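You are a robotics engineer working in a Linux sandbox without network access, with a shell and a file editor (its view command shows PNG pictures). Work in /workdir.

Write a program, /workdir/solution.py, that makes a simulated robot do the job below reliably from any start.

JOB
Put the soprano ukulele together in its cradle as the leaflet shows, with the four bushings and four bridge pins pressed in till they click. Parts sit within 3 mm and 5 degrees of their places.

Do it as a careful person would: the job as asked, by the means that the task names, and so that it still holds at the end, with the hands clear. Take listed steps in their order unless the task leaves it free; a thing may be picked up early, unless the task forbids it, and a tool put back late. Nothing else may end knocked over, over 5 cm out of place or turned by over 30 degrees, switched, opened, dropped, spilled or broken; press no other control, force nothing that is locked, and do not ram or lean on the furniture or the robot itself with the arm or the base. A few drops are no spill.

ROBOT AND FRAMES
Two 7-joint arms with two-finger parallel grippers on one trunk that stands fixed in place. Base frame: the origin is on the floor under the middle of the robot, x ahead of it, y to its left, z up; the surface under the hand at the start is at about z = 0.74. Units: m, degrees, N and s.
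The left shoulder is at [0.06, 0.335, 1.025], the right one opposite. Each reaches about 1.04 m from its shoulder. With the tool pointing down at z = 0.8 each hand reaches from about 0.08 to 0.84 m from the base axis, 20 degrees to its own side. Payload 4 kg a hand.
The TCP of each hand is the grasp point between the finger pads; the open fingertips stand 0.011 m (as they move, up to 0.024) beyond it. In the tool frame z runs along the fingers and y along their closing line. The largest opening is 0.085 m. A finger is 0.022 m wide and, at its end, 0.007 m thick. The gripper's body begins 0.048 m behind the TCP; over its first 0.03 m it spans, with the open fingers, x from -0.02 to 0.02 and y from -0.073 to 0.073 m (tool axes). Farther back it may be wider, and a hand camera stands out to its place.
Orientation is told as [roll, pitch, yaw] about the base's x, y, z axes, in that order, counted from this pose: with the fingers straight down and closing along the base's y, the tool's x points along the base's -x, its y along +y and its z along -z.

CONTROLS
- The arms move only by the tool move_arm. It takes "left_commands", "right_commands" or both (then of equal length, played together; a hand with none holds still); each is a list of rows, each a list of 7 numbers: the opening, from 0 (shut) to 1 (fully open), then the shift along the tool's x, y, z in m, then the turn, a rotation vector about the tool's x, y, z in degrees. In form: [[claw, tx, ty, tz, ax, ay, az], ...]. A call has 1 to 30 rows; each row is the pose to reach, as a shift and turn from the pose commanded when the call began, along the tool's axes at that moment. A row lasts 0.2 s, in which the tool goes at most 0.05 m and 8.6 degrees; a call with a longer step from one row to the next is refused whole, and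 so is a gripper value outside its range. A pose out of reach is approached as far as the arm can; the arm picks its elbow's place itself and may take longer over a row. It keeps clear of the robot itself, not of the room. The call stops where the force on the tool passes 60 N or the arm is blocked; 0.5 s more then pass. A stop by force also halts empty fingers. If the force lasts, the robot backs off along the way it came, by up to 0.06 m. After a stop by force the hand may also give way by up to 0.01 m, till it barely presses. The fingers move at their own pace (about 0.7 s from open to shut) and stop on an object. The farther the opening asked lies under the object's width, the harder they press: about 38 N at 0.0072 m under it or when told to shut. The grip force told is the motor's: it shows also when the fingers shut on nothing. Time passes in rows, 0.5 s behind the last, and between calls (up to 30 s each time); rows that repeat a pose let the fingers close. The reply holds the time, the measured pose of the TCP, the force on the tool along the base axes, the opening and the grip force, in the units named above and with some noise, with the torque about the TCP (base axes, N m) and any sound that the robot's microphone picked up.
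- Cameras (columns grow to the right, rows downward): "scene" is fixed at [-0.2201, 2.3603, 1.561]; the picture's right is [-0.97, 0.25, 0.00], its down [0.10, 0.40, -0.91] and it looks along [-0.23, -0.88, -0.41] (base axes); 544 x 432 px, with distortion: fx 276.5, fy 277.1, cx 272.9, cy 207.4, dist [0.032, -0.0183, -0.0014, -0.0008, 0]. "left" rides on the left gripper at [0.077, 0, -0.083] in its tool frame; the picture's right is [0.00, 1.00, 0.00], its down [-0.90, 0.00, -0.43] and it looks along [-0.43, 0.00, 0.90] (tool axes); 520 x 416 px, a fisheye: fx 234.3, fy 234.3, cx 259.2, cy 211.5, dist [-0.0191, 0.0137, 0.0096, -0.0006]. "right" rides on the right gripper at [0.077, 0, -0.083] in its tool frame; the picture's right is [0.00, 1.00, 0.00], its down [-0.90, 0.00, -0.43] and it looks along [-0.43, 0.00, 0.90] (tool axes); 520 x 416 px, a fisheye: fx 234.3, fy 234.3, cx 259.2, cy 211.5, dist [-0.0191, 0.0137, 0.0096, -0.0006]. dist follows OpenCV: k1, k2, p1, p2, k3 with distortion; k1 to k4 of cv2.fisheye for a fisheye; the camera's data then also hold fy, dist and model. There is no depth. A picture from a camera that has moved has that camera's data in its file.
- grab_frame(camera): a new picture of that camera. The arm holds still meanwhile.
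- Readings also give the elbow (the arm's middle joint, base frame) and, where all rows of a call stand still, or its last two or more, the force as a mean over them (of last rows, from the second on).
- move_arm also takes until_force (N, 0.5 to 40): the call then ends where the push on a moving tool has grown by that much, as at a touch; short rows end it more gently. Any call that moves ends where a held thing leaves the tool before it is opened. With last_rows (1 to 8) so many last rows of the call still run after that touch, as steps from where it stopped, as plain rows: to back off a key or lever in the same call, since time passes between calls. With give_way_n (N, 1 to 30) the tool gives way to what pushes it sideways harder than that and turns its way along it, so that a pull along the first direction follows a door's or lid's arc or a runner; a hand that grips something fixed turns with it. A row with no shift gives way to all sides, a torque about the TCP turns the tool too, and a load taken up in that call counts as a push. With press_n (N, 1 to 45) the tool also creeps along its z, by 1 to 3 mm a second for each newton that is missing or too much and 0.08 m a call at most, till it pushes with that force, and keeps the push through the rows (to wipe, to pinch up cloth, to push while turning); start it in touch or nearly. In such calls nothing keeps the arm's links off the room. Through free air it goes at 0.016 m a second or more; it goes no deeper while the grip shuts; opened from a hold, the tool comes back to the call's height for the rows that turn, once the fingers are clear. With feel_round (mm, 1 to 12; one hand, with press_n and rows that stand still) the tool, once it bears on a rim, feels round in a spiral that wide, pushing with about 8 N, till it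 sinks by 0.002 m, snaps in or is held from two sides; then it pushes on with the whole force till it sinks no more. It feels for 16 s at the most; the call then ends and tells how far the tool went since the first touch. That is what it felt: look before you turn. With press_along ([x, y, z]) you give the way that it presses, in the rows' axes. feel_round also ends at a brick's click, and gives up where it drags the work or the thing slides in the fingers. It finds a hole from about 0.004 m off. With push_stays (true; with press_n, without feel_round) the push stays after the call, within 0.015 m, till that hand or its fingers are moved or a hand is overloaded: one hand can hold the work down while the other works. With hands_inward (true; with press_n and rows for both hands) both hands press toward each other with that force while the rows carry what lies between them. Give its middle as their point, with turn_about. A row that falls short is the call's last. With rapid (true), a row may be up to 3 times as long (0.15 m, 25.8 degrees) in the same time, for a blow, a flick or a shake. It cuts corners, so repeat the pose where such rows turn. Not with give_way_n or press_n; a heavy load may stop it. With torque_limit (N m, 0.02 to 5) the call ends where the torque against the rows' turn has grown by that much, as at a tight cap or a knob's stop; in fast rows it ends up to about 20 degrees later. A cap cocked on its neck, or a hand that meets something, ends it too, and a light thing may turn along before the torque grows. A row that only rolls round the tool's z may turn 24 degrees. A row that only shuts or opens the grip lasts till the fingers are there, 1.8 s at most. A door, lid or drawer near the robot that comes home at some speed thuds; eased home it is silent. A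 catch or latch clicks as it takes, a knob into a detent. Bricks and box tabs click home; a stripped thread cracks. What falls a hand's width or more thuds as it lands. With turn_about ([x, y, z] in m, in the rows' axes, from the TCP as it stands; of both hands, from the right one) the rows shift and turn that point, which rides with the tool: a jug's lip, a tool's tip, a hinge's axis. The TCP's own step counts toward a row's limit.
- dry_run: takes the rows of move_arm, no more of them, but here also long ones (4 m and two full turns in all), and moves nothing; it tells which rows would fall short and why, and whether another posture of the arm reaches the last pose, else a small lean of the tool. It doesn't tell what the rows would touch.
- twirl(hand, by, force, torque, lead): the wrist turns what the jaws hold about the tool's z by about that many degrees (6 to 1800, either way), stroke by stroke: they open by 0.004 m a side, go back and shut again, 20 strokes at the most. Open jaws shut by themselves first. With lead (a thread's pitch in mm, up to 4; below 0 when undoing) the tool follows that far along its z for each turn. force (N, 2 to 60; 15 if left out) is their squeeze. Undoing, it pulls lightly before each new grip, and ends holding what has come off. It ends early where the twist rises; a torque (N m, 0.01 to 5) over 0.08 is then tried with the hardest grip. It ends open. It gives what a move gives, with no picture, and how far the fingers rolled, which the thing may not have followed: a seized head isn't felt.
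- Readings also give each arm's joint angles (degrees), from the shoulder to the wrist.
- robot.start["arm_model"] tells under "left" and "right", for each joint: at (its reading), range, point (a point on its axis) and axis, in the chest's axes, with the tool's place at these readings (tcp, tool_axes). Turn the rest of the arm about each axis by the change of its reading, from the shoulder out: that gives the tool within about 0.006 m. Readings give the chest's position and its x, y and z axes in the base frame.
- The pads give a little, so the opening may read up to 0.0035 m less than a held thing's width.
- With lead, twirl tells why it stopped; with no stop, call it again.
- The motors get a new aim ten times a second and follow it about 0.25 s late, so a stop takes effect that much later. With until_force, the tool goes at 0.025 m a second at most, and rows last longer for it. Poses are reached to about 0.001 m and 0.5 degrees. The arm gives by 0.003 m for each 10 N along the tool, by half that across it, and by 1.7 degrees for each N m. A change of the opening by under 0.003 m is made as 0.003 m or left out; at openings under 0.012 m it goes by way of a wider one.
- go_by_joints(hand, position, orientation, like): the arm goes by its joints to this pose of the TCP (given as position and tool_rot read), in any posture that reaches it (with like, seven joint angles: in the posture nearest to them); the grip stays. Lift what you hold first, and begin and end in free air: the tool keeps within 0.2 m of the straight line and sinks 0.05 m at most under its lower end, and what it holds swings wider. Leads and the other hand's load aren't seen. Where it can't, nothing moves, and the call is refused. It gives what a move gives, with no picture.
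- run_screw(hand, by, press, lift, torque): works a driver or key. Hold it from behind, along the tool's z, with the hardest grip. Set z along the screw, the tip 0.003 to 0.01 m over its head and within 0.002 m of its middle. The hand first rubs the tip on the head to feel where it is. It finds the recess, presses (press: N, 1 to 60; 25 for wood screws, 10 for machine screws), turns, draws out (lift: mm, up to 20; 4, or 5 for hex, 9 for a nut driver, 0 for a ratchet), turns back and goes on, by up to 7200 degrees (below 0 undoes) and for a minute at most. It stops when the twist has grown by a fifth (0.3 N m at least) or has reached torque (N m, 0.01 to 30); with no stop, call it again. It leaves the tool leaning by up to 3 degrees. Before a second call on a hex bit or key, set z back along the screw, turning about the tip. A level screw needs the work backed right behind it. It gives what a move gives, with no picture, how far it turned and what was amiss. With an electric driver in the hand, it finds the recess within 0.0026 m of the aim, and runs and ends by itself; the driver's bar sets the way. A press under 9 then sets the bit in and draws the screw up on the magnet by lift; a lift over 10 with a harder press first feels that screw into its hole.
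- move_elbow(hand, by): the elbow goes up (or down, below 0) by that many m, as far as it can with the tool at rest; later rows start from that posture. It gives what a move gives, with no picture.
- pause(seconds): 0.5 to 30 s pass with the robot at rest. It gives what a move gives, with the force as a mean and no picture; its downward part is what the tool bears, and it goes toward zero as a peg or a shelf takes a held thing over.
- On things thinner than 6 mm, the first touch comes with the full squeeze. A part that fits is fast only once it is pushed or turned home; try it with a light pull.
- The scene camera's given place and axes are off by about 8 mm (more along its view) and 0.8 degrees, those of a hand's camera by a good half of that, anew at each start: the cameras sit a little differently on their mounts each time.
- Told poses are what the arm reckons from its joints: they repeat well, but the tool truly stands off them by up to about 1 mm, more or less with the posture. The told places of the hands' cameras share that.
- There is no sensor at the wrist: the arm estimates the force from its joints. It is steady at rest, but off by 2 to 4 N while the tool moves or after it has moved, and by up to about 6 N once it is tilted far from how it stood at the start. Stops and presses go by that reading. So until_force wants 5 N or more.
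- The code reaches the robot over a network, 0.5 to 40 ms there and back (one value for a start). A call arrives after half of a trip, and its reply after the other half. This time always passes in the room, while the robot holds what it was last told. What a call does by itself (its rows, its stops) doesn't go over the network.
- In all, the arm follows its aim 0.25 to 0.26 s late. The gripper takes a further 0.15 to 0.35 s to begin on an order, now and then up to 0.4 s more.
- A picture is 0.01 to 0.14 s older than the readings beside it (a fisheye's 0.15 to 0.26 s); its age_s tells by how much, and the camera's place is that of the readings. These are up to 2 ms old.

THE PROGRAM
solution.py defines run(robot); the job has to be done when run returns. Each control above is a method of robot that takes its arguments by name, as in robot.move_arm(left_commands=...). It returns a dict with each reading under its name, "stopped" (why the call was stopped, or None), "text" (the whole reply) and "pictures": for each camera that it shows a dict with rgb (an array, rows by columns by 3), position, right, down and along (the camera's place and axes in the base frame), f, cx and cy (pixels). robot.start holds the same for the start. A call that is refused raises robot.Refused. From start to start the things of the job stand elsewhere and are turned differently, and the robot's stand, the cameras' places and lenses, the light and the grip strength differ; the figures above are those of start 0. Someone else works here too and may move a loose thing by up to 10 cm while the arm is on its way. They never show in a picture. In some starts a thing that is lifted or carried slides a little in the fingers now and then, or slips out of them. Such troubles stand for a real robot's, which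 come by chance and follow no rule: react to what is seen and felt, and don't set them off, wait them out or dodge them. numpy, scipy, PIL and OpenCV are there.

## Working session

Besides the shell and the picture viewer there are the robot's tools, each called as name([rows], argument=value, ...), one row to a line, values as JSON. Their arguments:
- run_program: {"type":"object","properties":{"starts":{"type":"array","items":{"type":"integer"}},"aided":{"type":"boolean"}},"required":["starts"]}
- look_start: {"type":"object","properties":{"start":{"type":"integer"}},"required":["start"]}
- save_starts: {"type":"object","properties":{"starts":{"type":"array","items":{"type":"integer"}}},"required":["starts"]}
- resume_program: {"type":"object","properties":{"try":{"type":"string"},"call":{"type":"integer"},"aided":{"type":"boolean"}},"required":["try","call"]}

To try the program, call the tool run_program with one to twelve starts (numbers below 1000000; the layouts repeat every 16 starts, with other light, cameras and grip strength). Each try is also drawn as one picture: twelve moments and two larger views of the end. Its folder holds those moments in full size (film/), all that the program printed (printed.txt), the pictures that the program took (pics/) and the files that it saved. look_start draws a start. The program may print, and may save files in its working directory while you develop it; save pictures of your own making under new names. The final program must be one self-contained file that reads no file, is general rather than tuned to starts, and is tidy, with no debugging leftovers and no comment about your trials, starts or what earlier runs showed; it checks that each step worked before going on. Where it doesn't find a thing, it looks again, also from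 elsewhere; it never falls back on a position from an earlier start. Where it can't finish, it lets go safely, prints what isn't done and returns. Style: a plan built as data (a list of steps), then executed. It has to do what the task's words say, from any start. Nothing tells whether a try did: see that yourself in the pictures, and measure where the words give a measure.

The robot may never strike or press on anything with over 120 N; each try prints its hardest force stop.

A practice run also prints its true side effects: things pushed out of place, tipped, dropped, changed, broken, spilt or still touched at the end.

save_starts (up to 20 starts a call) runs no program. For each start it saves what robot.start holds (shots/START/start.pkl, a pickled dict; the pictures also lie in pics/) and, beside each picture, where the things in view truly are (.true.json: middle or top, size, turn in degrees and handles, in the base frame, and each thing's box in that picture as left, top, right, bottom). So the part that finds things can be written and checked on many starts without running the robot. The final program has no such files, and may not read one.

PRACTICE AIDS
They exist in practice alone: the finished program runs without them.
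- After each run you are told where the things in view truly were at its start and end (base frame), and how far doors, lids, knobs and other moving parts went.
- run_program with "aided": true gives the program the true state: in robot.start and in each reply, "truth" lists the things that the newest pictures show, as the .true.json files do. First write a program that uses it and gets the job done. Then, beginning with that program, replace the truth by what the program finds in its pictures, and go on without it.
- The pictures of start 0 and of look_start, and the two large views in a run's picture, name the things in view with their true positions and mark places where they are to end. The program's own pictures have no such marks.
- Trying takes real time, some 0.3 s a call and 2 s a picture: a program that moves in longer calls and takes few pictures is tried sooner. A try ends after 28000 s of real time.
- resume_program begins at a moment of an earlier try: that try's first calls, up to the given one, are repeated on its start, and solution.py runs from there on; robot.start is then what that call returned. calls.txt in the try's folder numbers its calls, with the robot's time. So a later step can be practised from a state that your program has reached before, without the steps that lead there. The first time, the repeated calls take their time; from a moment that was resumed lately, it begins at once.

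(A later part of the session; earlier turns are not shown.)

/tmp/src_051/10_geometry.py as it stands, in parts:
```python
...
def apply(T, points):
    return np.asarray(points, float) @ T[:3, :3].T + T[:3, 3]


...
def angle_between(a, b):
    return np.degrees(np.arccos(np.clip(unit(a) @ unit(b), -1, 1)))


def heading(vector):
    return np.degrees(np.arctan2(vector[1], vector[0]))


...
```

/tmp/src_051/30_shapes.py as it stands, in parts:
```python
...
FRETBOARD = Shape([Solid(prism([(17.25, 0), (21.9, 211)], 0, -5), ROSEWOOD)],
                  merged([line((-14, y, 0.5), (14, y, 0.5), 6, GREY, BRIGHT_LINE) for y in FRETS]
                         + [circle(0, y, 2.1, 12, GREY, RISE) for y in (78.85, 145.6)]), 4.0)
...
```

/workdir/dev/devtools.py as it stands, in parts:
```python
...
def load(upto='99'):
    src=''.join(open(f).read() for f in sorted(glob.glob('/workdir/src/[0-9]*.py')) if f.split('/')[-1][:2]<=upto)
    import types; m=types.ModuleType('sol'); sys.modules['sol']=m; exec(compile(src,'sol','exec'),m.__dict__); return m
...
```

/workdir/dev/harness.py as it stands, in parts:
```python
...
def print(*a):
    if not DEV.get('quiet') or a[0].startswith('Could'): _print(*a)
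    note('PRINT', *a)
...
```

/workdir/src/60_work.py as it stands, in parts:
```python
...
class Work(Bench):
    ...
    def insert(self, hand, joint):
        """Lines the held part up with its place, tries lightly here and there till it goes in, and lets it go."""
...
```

```bash
cd /workdir; python3 dev/dig.py 052 8 22
```

```text
## 052_start16 12
  ==== step 8 fit the fr
  108 grip 40.0 0.5 True [151.5 63.2 -21.4 0.1 -0.0 89.9]
  !  DROPPED.
  S [fretboard [132 58 -42] yaw 0 sure 0.64] truth {(133, 59, -42): (0, 0)} #25
  B fretboard [132 58 -42] yaw 0 sure 0.64 truth ((133, 59, -42), (0, 0)) #27
  130 grip 40.0 0.8 True [132.4 62.9 -21.5 0.1 -0.0 90.1]
  RECOVERED the fretboar
  !  DROPPED.
  S [fretboard [44 -138 -20] yaw 1 sure 0.44] truth {(46, -138, -19): (-2, 19)} #29
  B fretboard [44 -138 -20] yaw 1 sure 0.44 truth ((46, -138, -19), (-2, 19)) #31
  150 grip 42.0 2.3 True [48.9 -88.1 17.2 5.5 4.5 90 ]
  RECOVERED the fretboar
## 052_start17 122
  ==== step 8 fit the fr
  108 grip 40.5 0.4 True [150.2 68.8 -21.0 -14.6 4.4 89.5 ]
  !  DROPPED.
  S [fretboard [108 52 -39] yaw -1 sure 0.57] truth {(108, 51, -39): (-3, 21)} #25
  B fretboard [108 52 -38] yaw -2 sure 0.57 truth ((108, 51, -39), (-3, 21)) #27
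  130 grip 42.8 0.0 False [114.3 163.6 -18.7 0 -0 88.3]
  !  the left hand did not get where it was 
  B fretboard [121 278 -39] yaw -2 sure 0.57 truth ((122, 276, -41), (-4, 13)) #28
  !  it is not where it was seen.
  S [fretboard [122 277 -41] yaw -3 sure 0.42] truth {(122, 276, -41): (-4, 13)} #30
  B fretboard [122 277 -41] yaw -3 sure 0.42 truth ((122, 276, -41), (-4, 13)) #32
  162 grip 40.0 0.0 True [122.6 286.1 -21.6 -10.4 9.4 86.0]
  RECOVERED the fretboar
  !  DROPPED.
  S [fretboard [111 212 -33] yaw -3 sure 0.51] truth {(110, 211, -34): (-3, 3)} #34
  B fretboard [111 212 -34] yaw -3 sure 0.51 truth ((110, 211, -34), (-3, 3)) #38
  188 grip 40.0 -0.6 True [110.8 217.2 -13.1 -1.8 1.8 87.1]
  RECOVERED the fretboar
  !  the left hand did not get where it was 
  B fretboard [-149 -95 -64] yaw -0 sure 0.51 truth ((-150, -96, -65), (0, 0)) #40
  207 grip 40.0 0.6 True [-149.2 -90.4 -43.6 -0.1 0.1 89.7]
  !  the left hand did not get where it was 
## 052_start18 14
  ==== step 8 fit the fr
  108 grip 40.1 0.3 True [149.6 65.6 -21.9 -10.7 2.4 89.5]
  !  DROPPED.
  S [fretboard [116 -19 -46] yaw -4 sure 0.53] truth {(117, -18, -45): (-4, 21)} #25
  B fretboard [117 -19 -45] yaw -4 sure 0.53 truth ((117, -18, -45), (-4, 21)) #27
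  131 grip 39.6 2.7 False [118.4 10.1 -29.9 -20.4 -19.1 -92.3]
  B fretboard [-241 -450 -65] yaw -4 sure 0.53 truth ((-241, -448, -65), (-4, 0)) #29
  147 grip 40.1 0.7 True [-241.1 -439.0 -42.7 -12.6 11.3 84.7 ]
  RECOVERED the fretboar
  !  DROPPED.
  S [fretboard [-96 -289 -52] yaw -2 sure 0.65] truth {(-95, -288, -52): (-2, 0)} #31
  B fretboard [-96 -289 -52] yaw -2 sure 0.65 truth ((-95, -288, -52), (-2, 0)) #33
  167 grip 41.5 -0.0 True [-94.2 -252.0 -31.6 0.0 -0.0 87.7]
  RECOVERED the fretboar
## 052_start19 21
  ==== step 8 fit the fr
  106 grip 40.0 1.0 True [151.7 62.8 -21.2 0.0 -0.3 89.1]
  !  DROPPED.
  S [fretboard [103 62 -40] yaw -4 sure 0.54] truth {(103, 63, -40): (-5, 41)} #25
  B fretboard [102 62 -41] yaw -4 sure 0.54 truth ((103, 63, -40), (-5, 41)) #27
  128 grip 5.1 0.4 False [112.1 172.8 -31.2 0 -0 86.0]
  !  the robot refused a move (it found no w
  B fretboard [116 278 -0] yaw -4 sure 0.54 truth ((106, 279, -45), (-39, 23)) #28
  !  it is not where it was seen.
  S [fretboard [107 278 -45] yaw -36 sure 0.44] truth {(106, 279, -45): (-39, 23)} #30
  B fretboard [107 278 -45] yaw -36 sure 0.44 truth ((106, 279, -45), (-39, 23)) #32
  161 grip 40.0 0.7 True [104.7 287.5 -26.7 -23.4 -4.2 51.4]
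  RECOVERED the fretboar
  !  DROPPED.
  S [fretboard [112 17 -40] yaw -20 sure 0.64] truth {(111, 19, -40): (-19, 15)} #34
  B fretboard [112 17 -41] yaw -20 sure 0.64 truth ((111, 19, -40), (-19, 15)) #36
  180 grip 40.0 0.4 True [114.1 22.4 -23.1 1.6 6.4 70.2]
  RECOVERED the fretboar
  !  it does not go in.
  B fretboard [-156 -135 -66] yaw -0 sure 0.64 truth ((-156, -135, -66), (0, 0)) #42
  313 grip 40.0 0.1 True [-156 -130.8 -44.9 0.1 -0.2 89.8]
## 052_start20 29
  ==== step 8 fit the fr
  107 grip 40.0 0.1 True [152.7 62.6 -20.8 0.0 -0.0 89.7]
  !  DROPPED.
  S [fretboard [119 55 -45] yaw -3 sure 0.51] truth {(118, 56, -44): (-2, 20)} #25
  B fretboard [119 55 -44] yaw -3 sure 0.51 truth ((118, 56, -44), (-2, 20)) #27
  131 grip 37.2 0.9 False [117.5 15.3 -32.1 -0 -0 -92.7]
  !  the left hand did not get where it was 
  !  the left hand did not get where it was 
  B fretboard [119 55 -44] yaw -3 sure 0.51 truth ((118, 56, -44), (-2, 20)) #28
  !  it is not where it was seen.
  !  it slipped out of the fingers.
  S [] truth {(-206, -255, -65): (3, 0)} #30
  STOCK [fretboard [-205 -255 -65] yaw 3 sure 0.42] truth {(-206, -255, -65): (3, 0)} #40
  B fretboard [-204 -256 -65] yaw 3 sure 0.42 truth ((-206, -255, -65), (3, 0)) #42
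  203 grip 40.0 0.7 True [-204.5 -251.4 -43.8 0 0.0 92.4]
  RECOVERED the fretboar
  !  DROPPED.
  S [fretboard [-48 -185 -30] yaw -2 sure 0.55] truth {(-47, -184, -29): (-2, 12)} #44
  B fretboard [-47 -185 -30] yaw -2 sure 0.55 truth ((-47, -184, -29), (-2, 12)) #48
  229 drag -7.8 [-0.3 -0.3 2.1] [-23.9 7.3 0 ] [-70.2 -288.5 18.1 -6.0 10.9 57.5]
  !  it had to be drawn out of a corner.
  S [fretboard [-59 -188 -52] yaw -8 sure 0.69] truth {(-59, -187, -52): (-8, 0)} #50
## 052_start21 29
  ==== step 8 fit the fr
  129 grip 39.9 0.2 True [150.1 65.9 -22.4 -5.5 -0.5 89.9]
  !  DROPPED.
  S [fretboard [118 -18 -46] yaw -6 sure 0.67] truth {(118, -19, -45): (-5, 22)} #27
  B fretboard [118 -18 -45] yaw -6 sure 0.67 truth ((118, -19, -45), (-5, 22)) #29
  152 grip 4.8 3.6 False [120.8 10.7 -30.2 -20.8 -18.8 -93.9]
  B fretboard [-241 -451 -58] yaw -6 sure 0.67 truth ((-267, -451, -66), (-3, 180)) #30
  !  it is not where it was seen.
  S [] truth {(-267, -451, -66): (-3, 180)} #32
  STOCK [fretboard [-266 -451 -66] yaw -3 sure 0.46] truth {(-267, -451, -66): (-3, 180)} #50
  B fretboard [-266 -449 -66] yaw -3 sure 0.46 truth ((-267, -451, -66), (-3, 180)) #52
  249 grip 39.9 -0.2 True [-266.2 -444.8 -44.9 0.1 -0.0 87.0]
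  RECOVERED the fretboar
  !  DROPPED.
  S [] truth {(-70, -253, -53): (-1, 180)} #54
  STOCK [fretboard [-71 -253 -53] yaw -1 sure 0.50] truth {(-70, -253, -53): (-1, 180)} #64
  B fretboard [-70 -253 -52] yaw -1 sure 0.50 truth ((-70, -253, -53), (-1, 180)) #66
  304 grip 34.5 0.8 False [-72.9 -364.3 -32.3 0 -0 88.7]
  B fretboard [-158 -247 -66] yaw -1 sure 0.50 truth ((-158, -249, -66), (-1, 180)) #68
  323 grip 39.9 -0.1 True [-157.8 -242.9 -45.0 0.0 -0.1 88.8]
  RECOVERED the fretboar
  !  it does not sit in its place.
## 052_start22 14
  ==== step 8 fit the fr
  107 grip 40.0 -0.3 True [149.9 63.2 -22.0 -2.5 0.9 89.6]
  !  DROPPED.
  S [fretboard [92 -32 -53] yaw -4 sure 0.52] truth {(94, -30, -53): (-4, 0)} #25
  B fretboard [92 -32 -53] yaw -4 sure 0.52 truth ((94, -30, -53), (-4, 0)) #27
  131 grip 36.0 0.9 False [87.0 -104.4 -30.8 -20.5 -19.0 -92.6 ]
  B fretboard [-164 -28 -66] yaw -4 sure 0.52 truth ((-163, -26, -66), (-3, 0)) #29
  147 grip 40.0 0.0 True [-163.3 -23.4 -45.0 0.0 -0.1 86.0]
  RECOVERED the fretboar
  !  DROPPED.
  S [fretboard [21 -124 2] yaw -1 sure 0.40] truth {(23, -123, 2): (-1, 0)} #31
  B fretboard [22 -124 2] yaw -2 sure 0.40 truth ((23, -123, 2), (-1, 0)) #35
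  172 grip 40.0 0.4 True [21.6 -119.8 22.6 0.0 -0.1 88.4 ]
  RECOVERED the fretboar
## 052_start23 14
  ==== step 8 fit the fr
  105 grip 40.0 0.6 True [151.0 65.2 -24.4 -7.3 0.5 89.7]
  !  DROPPED.
  S [] truth {(122, 27, -45): (-3, 158)} #25
  STOCK [fretboard [123 27 -46] yaw -3 sure 0.44] truth {(122, 27, -45): (-3, 158)} #39
  B fretboard [123 27 -46] yaw -3 sure 0.44 truth ((122, 27, -45), (-3, 158)) #41
  177 grip 37.5 0.7 False [122.8 19.2 -31.9 -20.3 -19.1 -91.8]
  B fretboard [-235 -413 -51] yaw -3 sure 0.44 truth ((-240, -412, -67), (-4, 180)) #42
  !  it is not where it was seen.
  S [] truth {(-240, -412, -67): (-4, 180)} #44
  STOCK [] truth {(-240, -412, -67): (-4, 180)} #70
  !  no fretboard is in sight.
  STOCK [] truth {(-240, -412, -67): (-4, 180)} #94
  !  no fretboard is in sight.
## 052_start24 14
  ==== step 8 fit the fr
  143 grip 40.0 0.4 True [151.6 63.7 -21.9 -6.0 0.4 89.5]
  !  DROPPED.
  S [fretboard [112 26 -38] yaw -2 sure 0.50] truth {(111, 27, -37): (-2, 8)} #26
  B fretboard [112 26 -38] yaw -2 sure 0.50 truth ((111, 27, -37), (-2, 8)) #28
  166 grip 40.0 -0.4 False [112.1 25.8 -20.2 0 -0 87.4]
  B fretboard [-172 59 -65] yaw -3 sure 0.50 truth ((-173, 59, -65), (-3, 0)) #30
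  182 grip 40.0 -0.0 True [-171.7 63.0 -44.4 0.1 -0.0 87.2]
  RECOVERED the fretboar
  !  DROPPED.
  S [fretboard [-45 -58 3] yaw -1 sure 0.51] truth {(-46, -57, 3): (-1, 0)} #32
  B fretboard [-45 -58 3] yaw -1 sure 0.51 truth ((-46, -57, 3), (-1, 0)) #36
  207 grip 40.0 0.5 True [-44.6 -53.6 23.6 0.0 -0.0 88.5]
  RECOVERED the fretboar
## 052_start25 20
  ==== step 8 fit the fr
  110 grip 40.0 0.2 True [152.7 62.8 -21.7 0.1 -0.1 89.7]
  !  DROPPED.
  S [fretboard [106 -28 -53] yaw -0 sure 0.72] truth {(105, -27, -52): (0, 0)} #25
  B fretboard [106 -28 -52] yaw -0 sure 0.72 truth ((105, -27, -52), (0, 0)) #27
  !  something is in the way of the fingers.
  S [fretboard [106 -28 -52] yaw -0 sure 0.62] truth {(105, -27, -52): (0, 0)} #29
  B fretboard [106 -28 -52] yaw -0 sure 0.62 truth ((105, -27, -52), (0, 0)) #31
  !  something is in the way of the fingers.
  S [fretboard [106 -28 -52] yaw -0 sure 0.65] truth {(105, -27, -52): (0, 0)} #33
  B fretboard [106 -28 -52] yaw -0 sure 0.65 truth ((105, -27, -52), (0, 0)) #35
  168 grip 35.2 0.5 False [105.2 -119.4 -29.5 -19.7 -19.5 -88.9]
  B fretboard [-158 -29 -65] yaw -0 sure 0.65 truth ((-159, -28, -65), (0, 0)) #37
  184 grip 40.0 -0.1 True [-158.3 -24.3 -44.5 0.0 -0.0 89.4]
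  RECOVERED the fretboar
  !  DROPPED.
  S [fretboard [-34 -96 3] yaw -1 sure 0.45] truth {(-35, -96, 3): (-1, 0)} #39
  B fretboard [-35 -97 3] yaw -1 sure 0.45 truth ((-35, -96, 3), (-1, 0)) #43
  209 grip 40.0 0.3 True [-34.4 -92.0 23.4 0.1 -0.0 89.1]
  RECOVERED the fretboar
```

```bash
cd /workdir; awk '$1>=130 && $1<=142' runs/052_start17/trace.txt | cut -c1-210; echo; awk '$1>=207 && $1<=218' runs/052_start17/trace.txt | cut -c1-210;  awk '$1>=207 && $1<=218' runs/052_start17/notes.txt | cut -c1-260; echo;  awk '$1>=131 && $1<=146' runs/052_start20/trace.txt | cut -c1-210
```

```text
 130  211.9 move_ l rows 2 open 0.0  | pos [746.4 174.5 788.2] rot [ 0.  -0.1 88.4] gap 42.8 grip 42 F [-1.2 -2.2 -1.3] elb 1163 j [ 10  71 -10  32  10  78  76]
 131  213.4 move_ l rows 5 open 0.0 {'until_force': 12} | pos [746.7 174.7 799.8] rot [ 0.  -0.1 88.4] gap 42.8 grip 42 F [ 1.1 -0.5 -1.6] elb 1166 j [ 10  70 -10  31  10  79  76]
 132  223.2 move_ l rows 30 open 0.0  | pos [ 388.8 -366.6  781.6] rot [-20.3   4.1  88.5] gap 42.8 grip 42 F [ 0.8 -1.  -1. ] elb 1145 j [72 73  3 30 16 66 14]
 133  224.4 move_ l rows 6 open 0.0  | pos [ 397.2 -391.3  771.3] rot [-20.3   4.2  88.4] gap 42.8 grip 42 F [ 1.5 -2.2 -1.7] elb 1053 j [72 86  4  2 14 81 18]
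 134  225.9 move_ l rows 3 open 0.0  | pos [ 389.5 -367.4  796.2] rot [-20.3   4.1  88.4] gap 42.8 grip 42 F [ 0.2 -1.1 -1.7] elb 1150 j [72 73  4 29 15 68 15]
 135  234.8 move_ l rows 30 open 0.0  | pos [699.5 288.  830.9] rot [-20.2   4.2  88.3] gap 42.8 grip 42 F [ 1.1 -1.7 -1.5] elb 1318 j [ -8  46 -17  86  17  30  76]
 136  236.3 move_ l rows 5 open 0.0  | pos [752.2 400.1 830.6] rot [-20.4   4.   88.3] gap 42.8 grip 42 F [ 1.4 -1.2 -2.3] elb 1277 j [-20  54 -22  71  16  39  89]
 137  237.8 move_ l rows 5 open 0.0  | pos [752.3 402.1 793.1] rot [-20.4   3.8  88.3] gap 42.8 grip 43 F [ 0.9 -1.3 -0.5] elb 1259 j [-20  56 -21  72  17  35  89]
 138  240.0 move_ l rows 8 open 0.0 {'until_force': 6} | pos [752.4 401.6 779.7] rot [-19.9   3.8  88.5] gap 42.3 grip 42 F [-0.5 -1.6 -0.7] elb 1251 j [-19  58 -21  72  18  34  89]
 139  241.3 move_ l rows 2 open 52.3  | pos [752.4 401.5 779.6] rot [-19.9   3.8  88.5] gap 52.9 grip 0 F [-0.6 -1.6 -1.1] elb 1251 j [-19  58 -21  72  18  34  89]
 140  242.4 move_ l rows 3 open 52.3  | pos [752.7 401.5 804.6] rot [-19.9   3.8  88.5] gap 52.9 grip 0 F [ 1.7 -1.2 -2. ] elb 1264 j [-20  56 -22  71  17  37  89]
 141  243.4 move_ l rows 2 open 52.3  | pos [752.3 401.5 862.4] rot [-19.8   3.8  88.5] gap 52.9 grip 0 F [ 0.6 -0.7  0.1] elb 1289 j [-20  52 -23  68  16  44  90]
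 142  244.7 move_ l rows 3 open 52.0  | pos [755.7 354.  861.3] rot [ 0.4  0.  88.6] gap 52.9 grip 0 F [ 0.6 -1.  -0.6] elb 1192 j [ -4  67 -11  28  10  86  90]

 207  348.2 move_ l rows 2 open 0.0  | pos [483.2 -79.9 764. ] rot [-0.1  0.1 89.4] gap 40.0 grip 43 F [ 2.  -1.2 -0.8] elb 1268 j [41 55 -6 74  6 52 42]
 208  349.7 move_ l rows 5 open 0.0 {'until_force': 12} | pos [482.7 -79.8 776.2] rot [-0.1  0.1 89.4] gap 40.0 grip 43 F [ 1.3  0.6 -1.1] elb 1274 j [41 54 -6 74  6 53 42]
 209  352.3 move_ l rows 10 open 0.0  | pos [625.1 -85.1 857.3] rot [ 0.1  0.  89.9] gap 40.0 grip 43 F [ 1.3 -0.8 -0.4] elb 1187 j [35 67 -5 27  5 86 53]
 210  353.5 move_ l rows 7 open 0.0  | pos [641.4 -97.6 857.8] rot [-0.1  0.1 89.8] gap 40.0 grip 43 F [ 1.1 -1.2 -0.8] elb 1113 j [ 36  78  -2   2   2 100  54]
 211  354.8 move_ l rows 3 open 0.0  | pos [621.7 -82.1 882.9] rot [ 0.   0.2 89.8] gap 40.0 grip 42 F [-0.3  0.4 -0.4] elb 1201 j [36 65 -2 26  2 88 54]
 212  357.3 move_ l rows 9 open 0.0  | pos [482.2 -79.2 799.8] rot [-0.3  0.  89.9] gap 40.0 grip 42 F [ 1.2 -0.6 -0.4] elb 1288 j [42 51 -3 73  3 55 44]
 213  358.8 move_ l rows 5 open 0.0  | pos [483.  -78.9 772.4] rot [-0.3 -0.1 89.9] gap 40.0 grip 43 F [-0.2 -2.2 -0.7] elb 1274 j [42 54 -3 74  3 52 44]
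 214  360.9 move_ l rows 8 open 0.0 {'until_force': 6} | pos [483.3 -79.  764.1] rot [-0.2  0.  89.9] gap 40.0 grip 42 F [ 0.9 -0.5  0. ] elb 1269 j [42 55 -3 74  4 51 44]
 215  362.4 move_ l rows 2 open 50.0  | pos [483.3 -79.1 764.1] rot [-0.2  0.  89.9] gap 50.4 grip 0 F [ 0.9 -0.9 -0.4] elb 1269 j [42 55 -3 74  4 51 44]
 216  363.5 move_ l rows 3 open 50.0  | pos [483.1 -79.8 789.1] rot [-0.3  0.  89.9] gap 50.4 grip 0 F [ 0.9 -0.6 -1.6] elb 1282 j [42 52 -3 73  4 54 44]
 217  364.8 move_ l rows 3 open 50.0  | pos [483.3 -78.9 861.5] rot [-0.3  0.  89.9] gap 50.4 grip 0 F [ 1.7 -1.  -1.7] elb 1312 j [42 47 -4 70  4 63 44]
 218  365.9 move_ l rows 2 open 52.0  | pos [483.6 -19.  862.2] rot [-0.3  0.  89.9] gap 50.4 grip 0 F [ 0.2 -1.7  0.6] elb 1337 j [37 42 -5 80  4 58 48]
 207  348.2 grip 40.00 0.68 True [-149.24  -90.4   -43.64   -0.13    0.1    89.75]
 210  353.5    > left hand out of reach, approached as far as the arm can: row 2 (row 2: joint 4 at its end (1 is at the shoulder); short by 0.012 m and 0.0 degrees)
 210  353.5 PRINT The fretboard: the left hand did not get where it was sent.
 210  353.5 TROUBLE [   8.83 -108.7    50.84  127.02 -127.53    0.22]

 131  226.6 move_ l rows 2 open 0.0  | pos [699.6  77.8 775.7] rot [  0.    0.  -92.9] gap 37.2 grip 44 F [-0.4 -1.2  3.4] elb 1182 j [  26   68   16   41  -16   72 -102]
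 132  227.9 move_ l rows 4 open 0.0 {'until_force': 12} | pos [699.6  77.7 786.9] rot [  0.    0.  -92.9] gap 37.2 grip 45 F [-0.6 -1.7 -0.1] elb 1187 j [  26   67   16   41  -16   74 -102]
 133  235.9 move_ l rows 25 open 0.0  | pos [ 311.  -285.3  781.1] rot [-19.7  -1.  -92.7] gap 37.2 grip 44 F [ 1.3 -1.2  0.3] elb 1142 j [  62   74    8   29  -25   88 -142]
 134  237.3 move_ l rows 8 open 0.0  | pos [ 323.8 -307.   776.8] rot [-19.5  -1.4 -92.5] gap 37.2 grip 44 F [0.7 0.2 0.2] elb 1062 j [  60   85    9    4  -26  101 -148]
 135  238.5 move_ l rows 3 open 0.0  | pos [ 311.3 -285.6  801.6] rot [-19.4  -1.2 -93. ] gap 37.2 grip 44 F [ 0.3 -1.3  0.1] elb 1152 j [  62   72    8   29  -24   90 -143]
 136  248.4 move_ l rows 30 open 0.0  | pos [644.5 343.9 808.2] rot [-19.2  -0.9 -93. ] gap 37.2 grip 44 F [ 0.1 -1.9  0.1] elb 1190 j [  3  67  15  41 -12  93 -80]
 137  249.9 move_ l rows 5 open 0.0  | pos [662.  446.  781.1] rot [-19.5  -1.1 -93.1] gap 37.2 grip 44 F [-0.4 -1.9  0.2] elb 1131 j [ -6  75  16  26 -11  99 -73]
 138  251.8 move_ l rows 6 open 0.0  | pos [681.1 448.1 772.4] rot [-19.5  -0.8 -92.8] gap 37.2 grip 44 F [ 0.2 -2.1 -0.2] elb 1058 j [ -9  85  20   4 -16 111 -76]
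 139  253.1 move_ l rows 3 open 0.0  | pos [661.  445.4 797.6] rot [-19.5  -0.8 -92.8] gap 37.2 grip 44 F [-0.5 -0.3  0.1] elb 1140 j [ -5  74  20  26 -15 100 -73]
 140  262.7 move_ l rows 30 open 0.0  | pos [ 402.9 -219.6  781.3] rot [-19.2  -1.1 -92.8] gap 37.2 grip 44 F [0.4 0.  0.8] elb 1149 j [  54   73   13   32  -27   90 -132]
 141  264.4 move_ l rows 6 open 0.0  | pos [ 311.1 -285.   780.1] rot [-19.5  -0.7 -93.1] gap 37.2 grip 44 F [-0.7 -1.2 -0.7] elb 1140 j [  63   74   12   29  -28   89 -142]
 142  265.7 move_ l rows 8 open 0.0  | pos [ 323.5 -306.6  776.4] rot [-19.2  -1.1 -92.9] gap 37.2 grip 44 F [-1.6 -1.3 -0.7] elb 1056 j [  60   86   14    2  -31  102 -149]
 143  269.3 move_ l rows 3 open 0.0  | pos [ 306.4 -275.6  860.6] rot [-19.4  -1.1 -92.9] gap 37.2 grip 44 F [ 0.3 -1.1 -1.3] elb 1189 j [  63   67   14   30  -29   94 -143]
 144  272.6 move_ l rows 14 open 49.1  | pos [688.2  22.1 861.4] rot [ -0.3  -0.4 -92.8] gap 49.2 grip 0 F [ 0.2 -1.5 -0.3] elb 1188 j [  30   67   20   27  -19   88 -108]
 145  274.4 move_ l rows 6 open 49.1  | pos [697.2  17.1 810.3] rot [  0.2  -0.2 -92.8] gap 49.2 grip 0 F [ 0.2  0.2 -0.2] elb 1161 j [  30   71   20   28  -19   82 -108]
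```

```bash
cd /workdir; awk '$1>=100 && $1<=200' runs/052_start17/notes.txt | grep -E "hold|base|inspect|misfit|reach|TROUBLE" | cut -c1-200;  awk '$1>=188 && $1<=196' runs/052_start17/trace.txt | cut -c1-170; awk '$1>=108 && $1<=114' runs/052_start17/trace.txt | cut -c1-170; grep -E "^ *(1[0-9][0-9]) .*move_ l" runs/051_start17/trace.txt | sed -n 8,16p | cut -c1-170
```

```text
 112  176.5 TROUBLE [ 105.22   61.85   29.04  123.44 -123.87   20.51]
 133  224.4    > left hand out of reach, approached as far as the arm can: row 2 (row 2: joint 4 at its end (1 is at the shoulder); short by 0.004 m and 0.0 degrees)
 133  224.4 TROUBLE [-235.53 -402.27  -35.66 -117.12  118.93  -25.69]
 144  246.2 TROUBLE [ 123.57  342.87   16.86  125.51 -128.57   -0.39]
 164  280.9 TROUBLE [  97.07  145.35   34.34  120.69 -125.38    9.62]
 191  326.1    > left hand out of reach, approached as far as the arm can: row 2 (row 2: joint 4 at its end (1 is at the shoulder); short by 0.009 m and 0.0 degrees)
 191  326.1 TROUBLE [  11.23 -109.1    50.44 -127.08  127.37   -0.78]
 188  319.8 move_ l rows 2 open 0.0  | pos [743.3 228.7 793.2] rot [-0.3  2.5 87.3] gap 40.0 grip 43 F [ 0.2 -2.4  0.3] elb 1187 j [  3  68 -14  39  11  73  81]
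 189  321.1 move_ l rows 4 open 0.0 {'until_force': 12} | pos [743.3 228.2 805.1] rot [-0.3  2.6 87.2] gap 40.0 grip 43 F [ 1.3 -1.5 -2.3] elb 1192 j [  3  67 -15  39  11
 190  325.0 move_ l rows 16 open 0.0  | pos [625.9 -83.7 858.1] rot [-0.1  0.1 89.9] gap 40.0 grip 42 F [ 0.4 -1.4 -1.6] elb 1188 j [ 34  67 -12  27  11  86  51]
 191  326.1 move_ l rows 7 open 0.0  | pos [643.8 -98.  857.4] rot [-0.4  0.3 89.9] gap 40.0 grip 43 F [ 1.3 -0.6 -1.7] elb 1113 j [ 36  78 -10   2  10  99  54]
 192  327.4 move_ l rows 3 open 0.0  | pos [623.3 -82.7 882.7] rot [-0.2  0.3 89.9] gap 40.0 grip 42 F [ 1.5 -1.4 -1.1] elb 1200 j [35 66 -4 26  4 88 53]
 193  329.9 move_ l rows 9 open 0.0  | pos [482.3 -79.1 799.2] rot [-0.3  0.2 89.9] gap 40.0 grip 42 F [ 0.6 -0.8 -0.2] elb 1288 j [41 51 -5 74  5 55 43]
 194  331.4 move_ l rows 5 open 0.0  | pos [482.7 -79.4 770.8] rot [-0.2  0.3 89.9] gap 40.0 grip 43 F [ 3.  -1.1  0.4] elb 1273 j [41 54 -5 74  5 52 43]
 195  333.5 move_ l rows 8 open 0.0 {'until_force': 6} | pos [483.2 -79.2 763.1] rot [-0.2  0.2 89.9] gap 40.0 grip 43 F [ 0.4 -0.9  0.5] elb 1269 j [41 55 -5 74  5 51 42
 196  334.8 move_ l rows 2 open 50.0  | pos [483.2 -79.2 763.1] rot [-0.2  0.2 89.9] gap 50.4 grip 0 F [ 0.6 -1.2  0. ] elb 1269 j [41 55 -5 74  5 51 42]
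 108  171.0 move_ l rows 2 open 0.0  | pos [782.5  80.2 786.4] rot [-6.7 12.3 89.2] gap 40.5 grip 42 F [ 0.9 -2.2  1.3] elb 1143 j [ 12  74 -14  27   3  70  74]
 109  172.5 move_ l rows 5 open 0.0 {'until_force': 12} | pos [782.3  80.7 797.9] rot [-6.8 12.2 89.1] gap 40.5 grip 42 F [ 0.4  0.7 -1. ] elb 1148 j [ 12  73 -14  27   3
 110  173.8 move_ l rows 4 open 0.0  | pos [737.7  73.1 840.3] rot [-6.8 12.2 89.1] gap 40.5 grip 42 F [ 0.2 -0.6 -2. ] elb 1224 j [ 12  62 -14  45   3  64  71]
 111  175.2 move_ l rows 4 open 0.0  | pos [737.7  73.  835.9] rot [-6.8 12.2 89.1] gap 40.5 grip 42 F [-0.1 -1.1 -1.4] elb 1222 j [ 12  62 -14  45   3  63  71]
 112  176.5 move_ l rows 2 open 52.5  | pos [737.7  73.  836. ] rot [-6.8 12.2 89.1] gap 52.9 grip 0 F [ 0. -1. -1.] elb 1222 j [ 12  62 -14  45   3  63  71]
 113  177.8 move_ l rows 2 open 58.9  | pos [737.7  73.1 836. ] rot [-6.8 12.2 89.1] gap 58.9 grip 0 F [ 0.  -1.1 -1. ] elb 1222 j [ 12  62 -14  45   3  63  71]
 114  178.9 move_ l rows 3 open 58.9  | pos [737.1  72.7 861.4] rot [-6.9 12.3 89.2] gap 58.9 grip 0 F [ 0.1 -1.1 -1.3] elb 1232 j [ 12  61 -14  44   3  66  71]
 110  167.3 move_ l rows 5 open 0.0 {'until_force': 12} | pos [782.7  80.2 798.9] rot [-6.5 12.1 89.1] gap 40.5 grip 43 F [ 0.9 -1.2 -0.8] elb 1145 j [ 12  74 -14  26   4
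 111  170.0 move_ l rows 11 open 0.0  | pos [ 674.8 -118.2  857.8] rot [-6.5 11.9 89.2] gap 40.5 grip 43 F [ 1.4 -0.9 -1.9] elb 1194 j [ 31  66 -12  31   5  71  55]
 112  171.3 move_ l rows 4 open 0.0  | pos [ 674.1 -119.4  859.1] rot [-6.  12.2 88.7] gap 40.5 grip 42 F [ 2.4 -1.4 -1.1] elb 1191 j [ 31  67 -12  29   4  72  55]
 114  172.5 move_ l rows 3 open 0.0  | pos [ 629.1 -117.9  853. ] rot [-6.6 12.5 88.6] gap 40.5 grip 42 F [ 1.2 -0.5 -1.7] elb 1244 j [ 31  59 -12  49   5  60  52]
 115  174.0 move_ l rows 5 open 0.0 {'until_force': 8} | pos [ 629.2 -118.   842.2] rot [-6.6 12.5 88.6] gap 40.5 grip 43 F [ 1.1  0.3 -1.8] elb 1240 j [ 31  59 -12  50  
 116  174.9 move_ l rows 2 open 0.0  | pos [ 629.3 -118.3  842.3] rot [-6.5 12.  88.6] gap 40.5 grip 42 F [ 0.8 -0.1 -1.3] elb 1238 j [ 31  60 -12  49   5  60  52]
 117  175.8 move_ l rows 2 open 0.0  | pos [ 629.2 -118.3  843.1] rot [-6.5 12.  88.6] gap 40.5 grip 43 F [ 0.9  0.  -1.4] elb 1239 j [ 31  60 -12  49   5  60  52]
 118  176.7 move_ l rows 2 open 0.0  | pos [ 629.9 -118.8  843.1] rot [-6.2 12.4 89. ] gap 40.5 grip 43 F [ 0.9 -0.7 -2.5] elb 1238 j [ 31  60 -12  49   5  60  52]
 120  178.1 move_ l rows 4 open 0.0  | pos [ 630.3 -116.6  839. ] rot [-6.2 12.4 89.5] gap 40.5 grip 42 F [ 0.3 -0.5 -1.3] elb 1238 j [ 31  60 -12  50   5  59  52]
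```

```bash
cd /workdir; awk '$1>=176 && $1<=345' runs/052_start19/notes.txt | grep -E "hold|base|inspect|misfit|reach|TROUBLE|lowered|grip|free|exam" | cut -c1-170; sed -n 286,299p src/60_work.py
```

```text
 177  307.1 free fretboard [ 2.24  0.35  6.19 -3.42 13.9   0.44] [0.88 0.83] #36
 177  307.1 examine fretboard [ 0.07  0.    0.19 -0.02 -0.12  0.01] [0.88 0.83] #36
 180  312.5 grip 40.00 0.47 True [114.18  22.49 -23.16   1.61   6.44  70.29]
 184  317.6 hold fretboard [ 0.15  0.64 -0.15 -0.39 -0.11  0.16] [0.78] #37
 187  320.4 hold fretboard [ 0.15  0.63 -0.1  -0.66 -0.2   0.1 ] [0.79] #38
 187  320.4 base neck [1.47 0.64 0.2  0.02 0.01 0.14] [0.63 0.31] #38
 189  323.6 lowered 0.00 0.00 0.00 5.38 [-0.1 -0.5  2.1] [ 0.15 -0.86 -5.31 -0.21 -0.   -0.04]
 195  329.9 lowered 1.10 0.00 0.00 5.58 [1.1 1.2 1. ] [-0.05 -0.99 -5.5  -0.11 -0.25  0.31]
 201  336.3 lowered -1.10 0.00 0.00 5.08 [ 1.1 -0.1  1.5] [ 0.25 -0.51 -5.07  0.19  0.05  0.26]
 207  342.5 lowered 0.55 0.95 0.00 5.58 [0.4 0.9 0.6] [ 0.11 -0.55 -5.57  0.2  -0.04 -0.23]
 213  348.7 lowered -0.55 -0.95 0.00 5.38 [-0.2  2.6  1.4] [ 0.4  -0.81 -5.32  0.19  0.01  0.06]
 219  354.9 lowered -0.55 0.95 0.00 5.58 [ 0.7 -0.1  1.9] [-0.49 -1.04 -5.5   0.19  0.01  0.06]
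 223  359.2 lowered 0.55 -0.95 0.00 5.58 [0.5 0.8 2.3] [ 0.4  -0.36 -5.6   0.19  0.11  0.04]
 227  362.3 hold fretboard [ 0.15  0.67 -0.18 -0.47 -0.12  0.16] [0.77] #39
 232  367.0 hold fretboard [ 0.17  0.68 -0.17 -0.49 -0.18  0.12] [0.78] #40
 232  367.0 base neck [-0.24 -0.5  -0.31  0.03  0.   -0.03] [0.63 0.68] #40
 234  370.3 lowered 0.00 0.00 0.00 6.02 [1.8 0.9 2.1] [-0.13 -0.8  -5.97  0.17 -0.01 -0.25]
 239  375.6 lowered 0.00 1.90 0.00 5.92 [1.4 0.5 2.6] [-0.13 -0.68 -5.89 -0.33 -0.07 -0.03]
 245  382.0 lowered -0.00 -1.90 0.00 5.92 [0.9 1.  1.5] [ 0.36 -1.18 -5.8   0.07 -0.37  0.02]
 248  385.4 lowered -1.65 0.95 0.00 5.82 [1.8 1.1 1.1] [ 0.22 -0.91 -5.74 -0.03  0.32 -0.1 ]
 252  389.7 lowered 1.65 -0.95 0.00 6.22 [1.1 1.2 2. ] [-0.08 -0.89 -6.16 -0.13  0.32 -0.1 ]
 258  395.9 lowered -1.65 -0.95 0.00 5.62 [0.6 1.2 0.7] [-0.49 -1.37 -5.47  0.07  0.06  0.15]
 264  401.8 lowered 1.65 0.95 0.00 6.32 [ 0.8 -0.6  2.3] [ 0.12 -0.6  -6.31  0.07  0.06  0.15]
 270  407.9 lowered 1.10 0.00 0.00 6.22 [ 0.4 -0.1  1.7] [ 0.17 -1.13 -6.11  0.07  0.06  0.15]
 276  414.0 lowered -1.10 0.00 0.00 5.72 [-0.8  0.  -0.1] [-0.13 -0.45 -5.73  0.37  0.16  0.13]
 282  420.1 lowered 0.55 0.95 0.00 5.82 [-0.5 -0.5  2.6] [-0.18 -0.22 -5.87 -0.43  0.06  0.15]
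 288  426.4 lowered -0.55 -0.95 0.00 5.32 [-0.7  0.2  1.6] [ 0.21 -0.14 -5.37 -0.13 -0.34  0.21]
 293  431.6 lowered -0.55 0.95 0.00 5.92 [0.7 0.6 0.4] [-0.08 -0.73 -5.88  0.17 -0.04  0.16]
 296  434.9 lowered 0.55 -0.95 0.00 5.82 [0.5 1.1 1.7] [ 0.41 -0.91 -5.74 -0.23 -0.09 -0.13]
 297  435.7 TROUBLE [  -2.14 -134.65   28.71 -122.71  122.74  -11.38]
 307  448.6 free fretboard [ 0.38  0.28 -7.12  0.3  -0.24 -0.03] [0.82] #41
 307  448.6 examine fretboard [ 0.39  0.28 -7.12  0.3  -0.37 -0.03] [0.82] #41
 310  451.8 free fretboard [ 0.43  0.03 -0.44  0.29 -0.1   0.07] [0.77 0.83] #42
 310  451.8 examine fretboard [ 0.44  0.04  0.13 -0.02  0.21  0.07] [0.77 0.83] #42
 313  457.4 grip 40.00 0.11 True [-156.   -130.88  -44.9     0.19   -0.24   89.83]
 317  462.9 hold fretboard [ 0.29 -0.3   0.15  0.43 -0.09  0.22] [0.65] #43
 323  468.4 hold fretboard [ 0.32 -0.32  0.16  0.3  -0.11  0.18] [0.72] #44
 323  468.4 base neck [ 0.3  -0.37 -0.25 -0.   -0.01  0.05] [0.73 0.53] #44
 325  472.1 lowered 0.00 0.00 0.00 -0.00 [-0.6  0.   5.1] [ 0.03  0.48  0.01  0.13 -0.09 -0.13]
 333  478.6 base neck [-0.74 -0.09 -0.    0.    0.   -0.42] [0.68 0.  ] #46
 333  478.6 inspect fretboard [ 1.01  0.17 -0.09  0.18  0.04  0.71] [0.61 0.64] #46
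 333  478.6 misfit 0.35 0.24 0.74
        if hand.reply["stopped"]:
            hand.move(grip.tool)
            hand.fingers(grip.opening)
            raise Lost("it does not come away")

    def drag(self, hand, grip):
        """Sets the shut fingertips on a part and draws it along."""
        high = hand.feel(shift(z=-4) @ grip.tool)
        hand.move(shift(z=-1.5) @ hand.tool, gain=0)
        note("drag", high - 4, hand.force, grip.way, as_six(inv(self.board) @ grip.tool @ DOWN))
        hand.move(pose(grip.way) @ hand.aim, pace=4, until_force=15, gain=0)
        note("dragged", hand.force, as_six(inv(self.board) @ hand.tool @ DOWN))
        raise Lost("it had to be drawn out of a corner")
```

```bash
cd /workdir; cat > /tmp/q.py <<'EOF'
import sys; sys.path.insert(0,'dev')
from devtools import *
m=load()
import glob
for f in sorted(glob.glob('runs/052_start*/log.pkl')):
    LOG,more=pickle.load(open(f,'rb'))
    for e in LOG:
        for ft in e.get('fits',[]):
            if ft[0]=='hold' and ft[1]=='fretboard':
                T=ft[2]; t=[t for t in e['truth'] if t['name']=='fretboard']; n=[t for t in e['truth'] if 'neck' in t['name']]
                if t: t=t[0]; print(f[9:16],e['n'], (m.apply(T,m.FRETBOARD.middle)-np.array(t['centre'])*1000).round(1), 'yaw %.1f %.1f'%(m.heading(T[:,0])-90,t['yaw']),'tilt %.1f %.1f'%(m.angle_between(T[:3,2],m.Z),t['tilt']), (np.array(t['centre'])-n[0]['centre'])*1000 if n else '', n[0]['yaw'] if n else '')
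    del LOG
EOF
python3 /tmp/q.py; grep -n "DOWEL" src/30_shapes.py
```

```text
start16 32 [-0.3 -1.6 -1. ] yaw -89.9 -90.0 tilt 0.2 0.0 [46. 62. 44.] -90.0
start16 33 [-0.4 -0.9 -1.1] yaw -90.1 -90.0 tilt 0.4 0.0 [-1. 62. 28.] -90.0
start18 34 [-0.7 -0.7 -0.9] yaw -90.2 -90.0 tilt 2.2 2.0 [45. 64. 42.] -90.0
start18 35 [-0.5 -0.6 -0.8] yaw -89.8 -90.0 tilt 0.2 0.0 [ 0. 62. 28.] -90.0
start19 37 [ 0.4 -1.6 -0.3] yaw -90.7 -90.0 tilt 0.7 1.0 [43. 63. 44.] -90.0
start19 38 [ 0.3 -1.2 -0.2] yaw -90.0 -90.0 tilt 0.2 1.0 [-1. 63. 28.] -90.0
start19 39 [ 0.1 -1.2 -0.4] yaw -89.8 -89.0 tilt 0.5 1.0 [46. 63. 45.] -90.0
start19 40 [-0.4 -1.8 -0. ] yaw -90.5 -90.0 tilt 0.4 1.0 [ 1. 64. 28.] -90.0
start19 43 [ 0.6 -1.4 -0.5] yaw -90.1 -90.0 tilt 0.5 0.0 [45. 63. 45.] -90.0
start19 44 [ 0.1 -0.9 -0.1] yaw -90.5 -90.0 tilt 0.1 1.0 [ 0. 63. 28.] -90.0
start20 57 [ 0.9 -1.3  0.1] yaw -90.1 -90.0 tilt 0.2 0.0 [42. 63. 43.] -90.0
start20 58 [ 0.6 -0.9 -0.4] yaw -90.6 -90.0 tilt 0.1 0.0 [-2. 63. 27.] -90.0
start21 69 [-0.1  1.5 -0.3] yaw -90.2 -90.0 tilt 0.1 180.0 [45. 61. 45.] -90.0
start21 70 [ 0.   1.1 -0.3] yaw -89.7 -90.0 tilt 0.2 180.0 [ 0. 61. 28.] -90.0
start22 36 [-2.9 -1.7 -0.6] yaw -90.2 -90.0 tilt 0.7 0.0 [45. 66. 44.] -90.0
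start22 37 [-2.6 -1.2 -1.4] yaw -89.9 -90.0 tilt 0.3 0.0 [ 3. 63. 29.] -90.0
start24 37 [ 0.4 -0.6  0. ] yaw -89.8 -90.0 tilt 0.0 0.0 [44. 63. 44.] -90.0
start24 38 [ 0.6 -0.5  0.1] yaw -89.8 -90.0 tilt 0.3 0.0 [-1. 63. 28.] -90.0
start25 44 [ 0.7 -0.4 -0.3] yaw -90.0 -90.0 tilt 1.3 1.0 [44. 62. 45.] -90.0
start25 45 [ 0.8 -0.4 -0.1] yaw -89.9 -90.0 tilt 0.1 0.0 [-2. 62. 28.] -90.0
88:NECK_DOWELS = [Solid(lathed([(1.8, 0), (1.8, 4.6), (1.1, 5.6)], 0, y)) for y in (-26.0, -92.8)]
90:NECK = Shape(NECK_SOLIDS + NECK_KEYS + NECK_DOWELS + NECK_POSTS, spacing=3.0)
```

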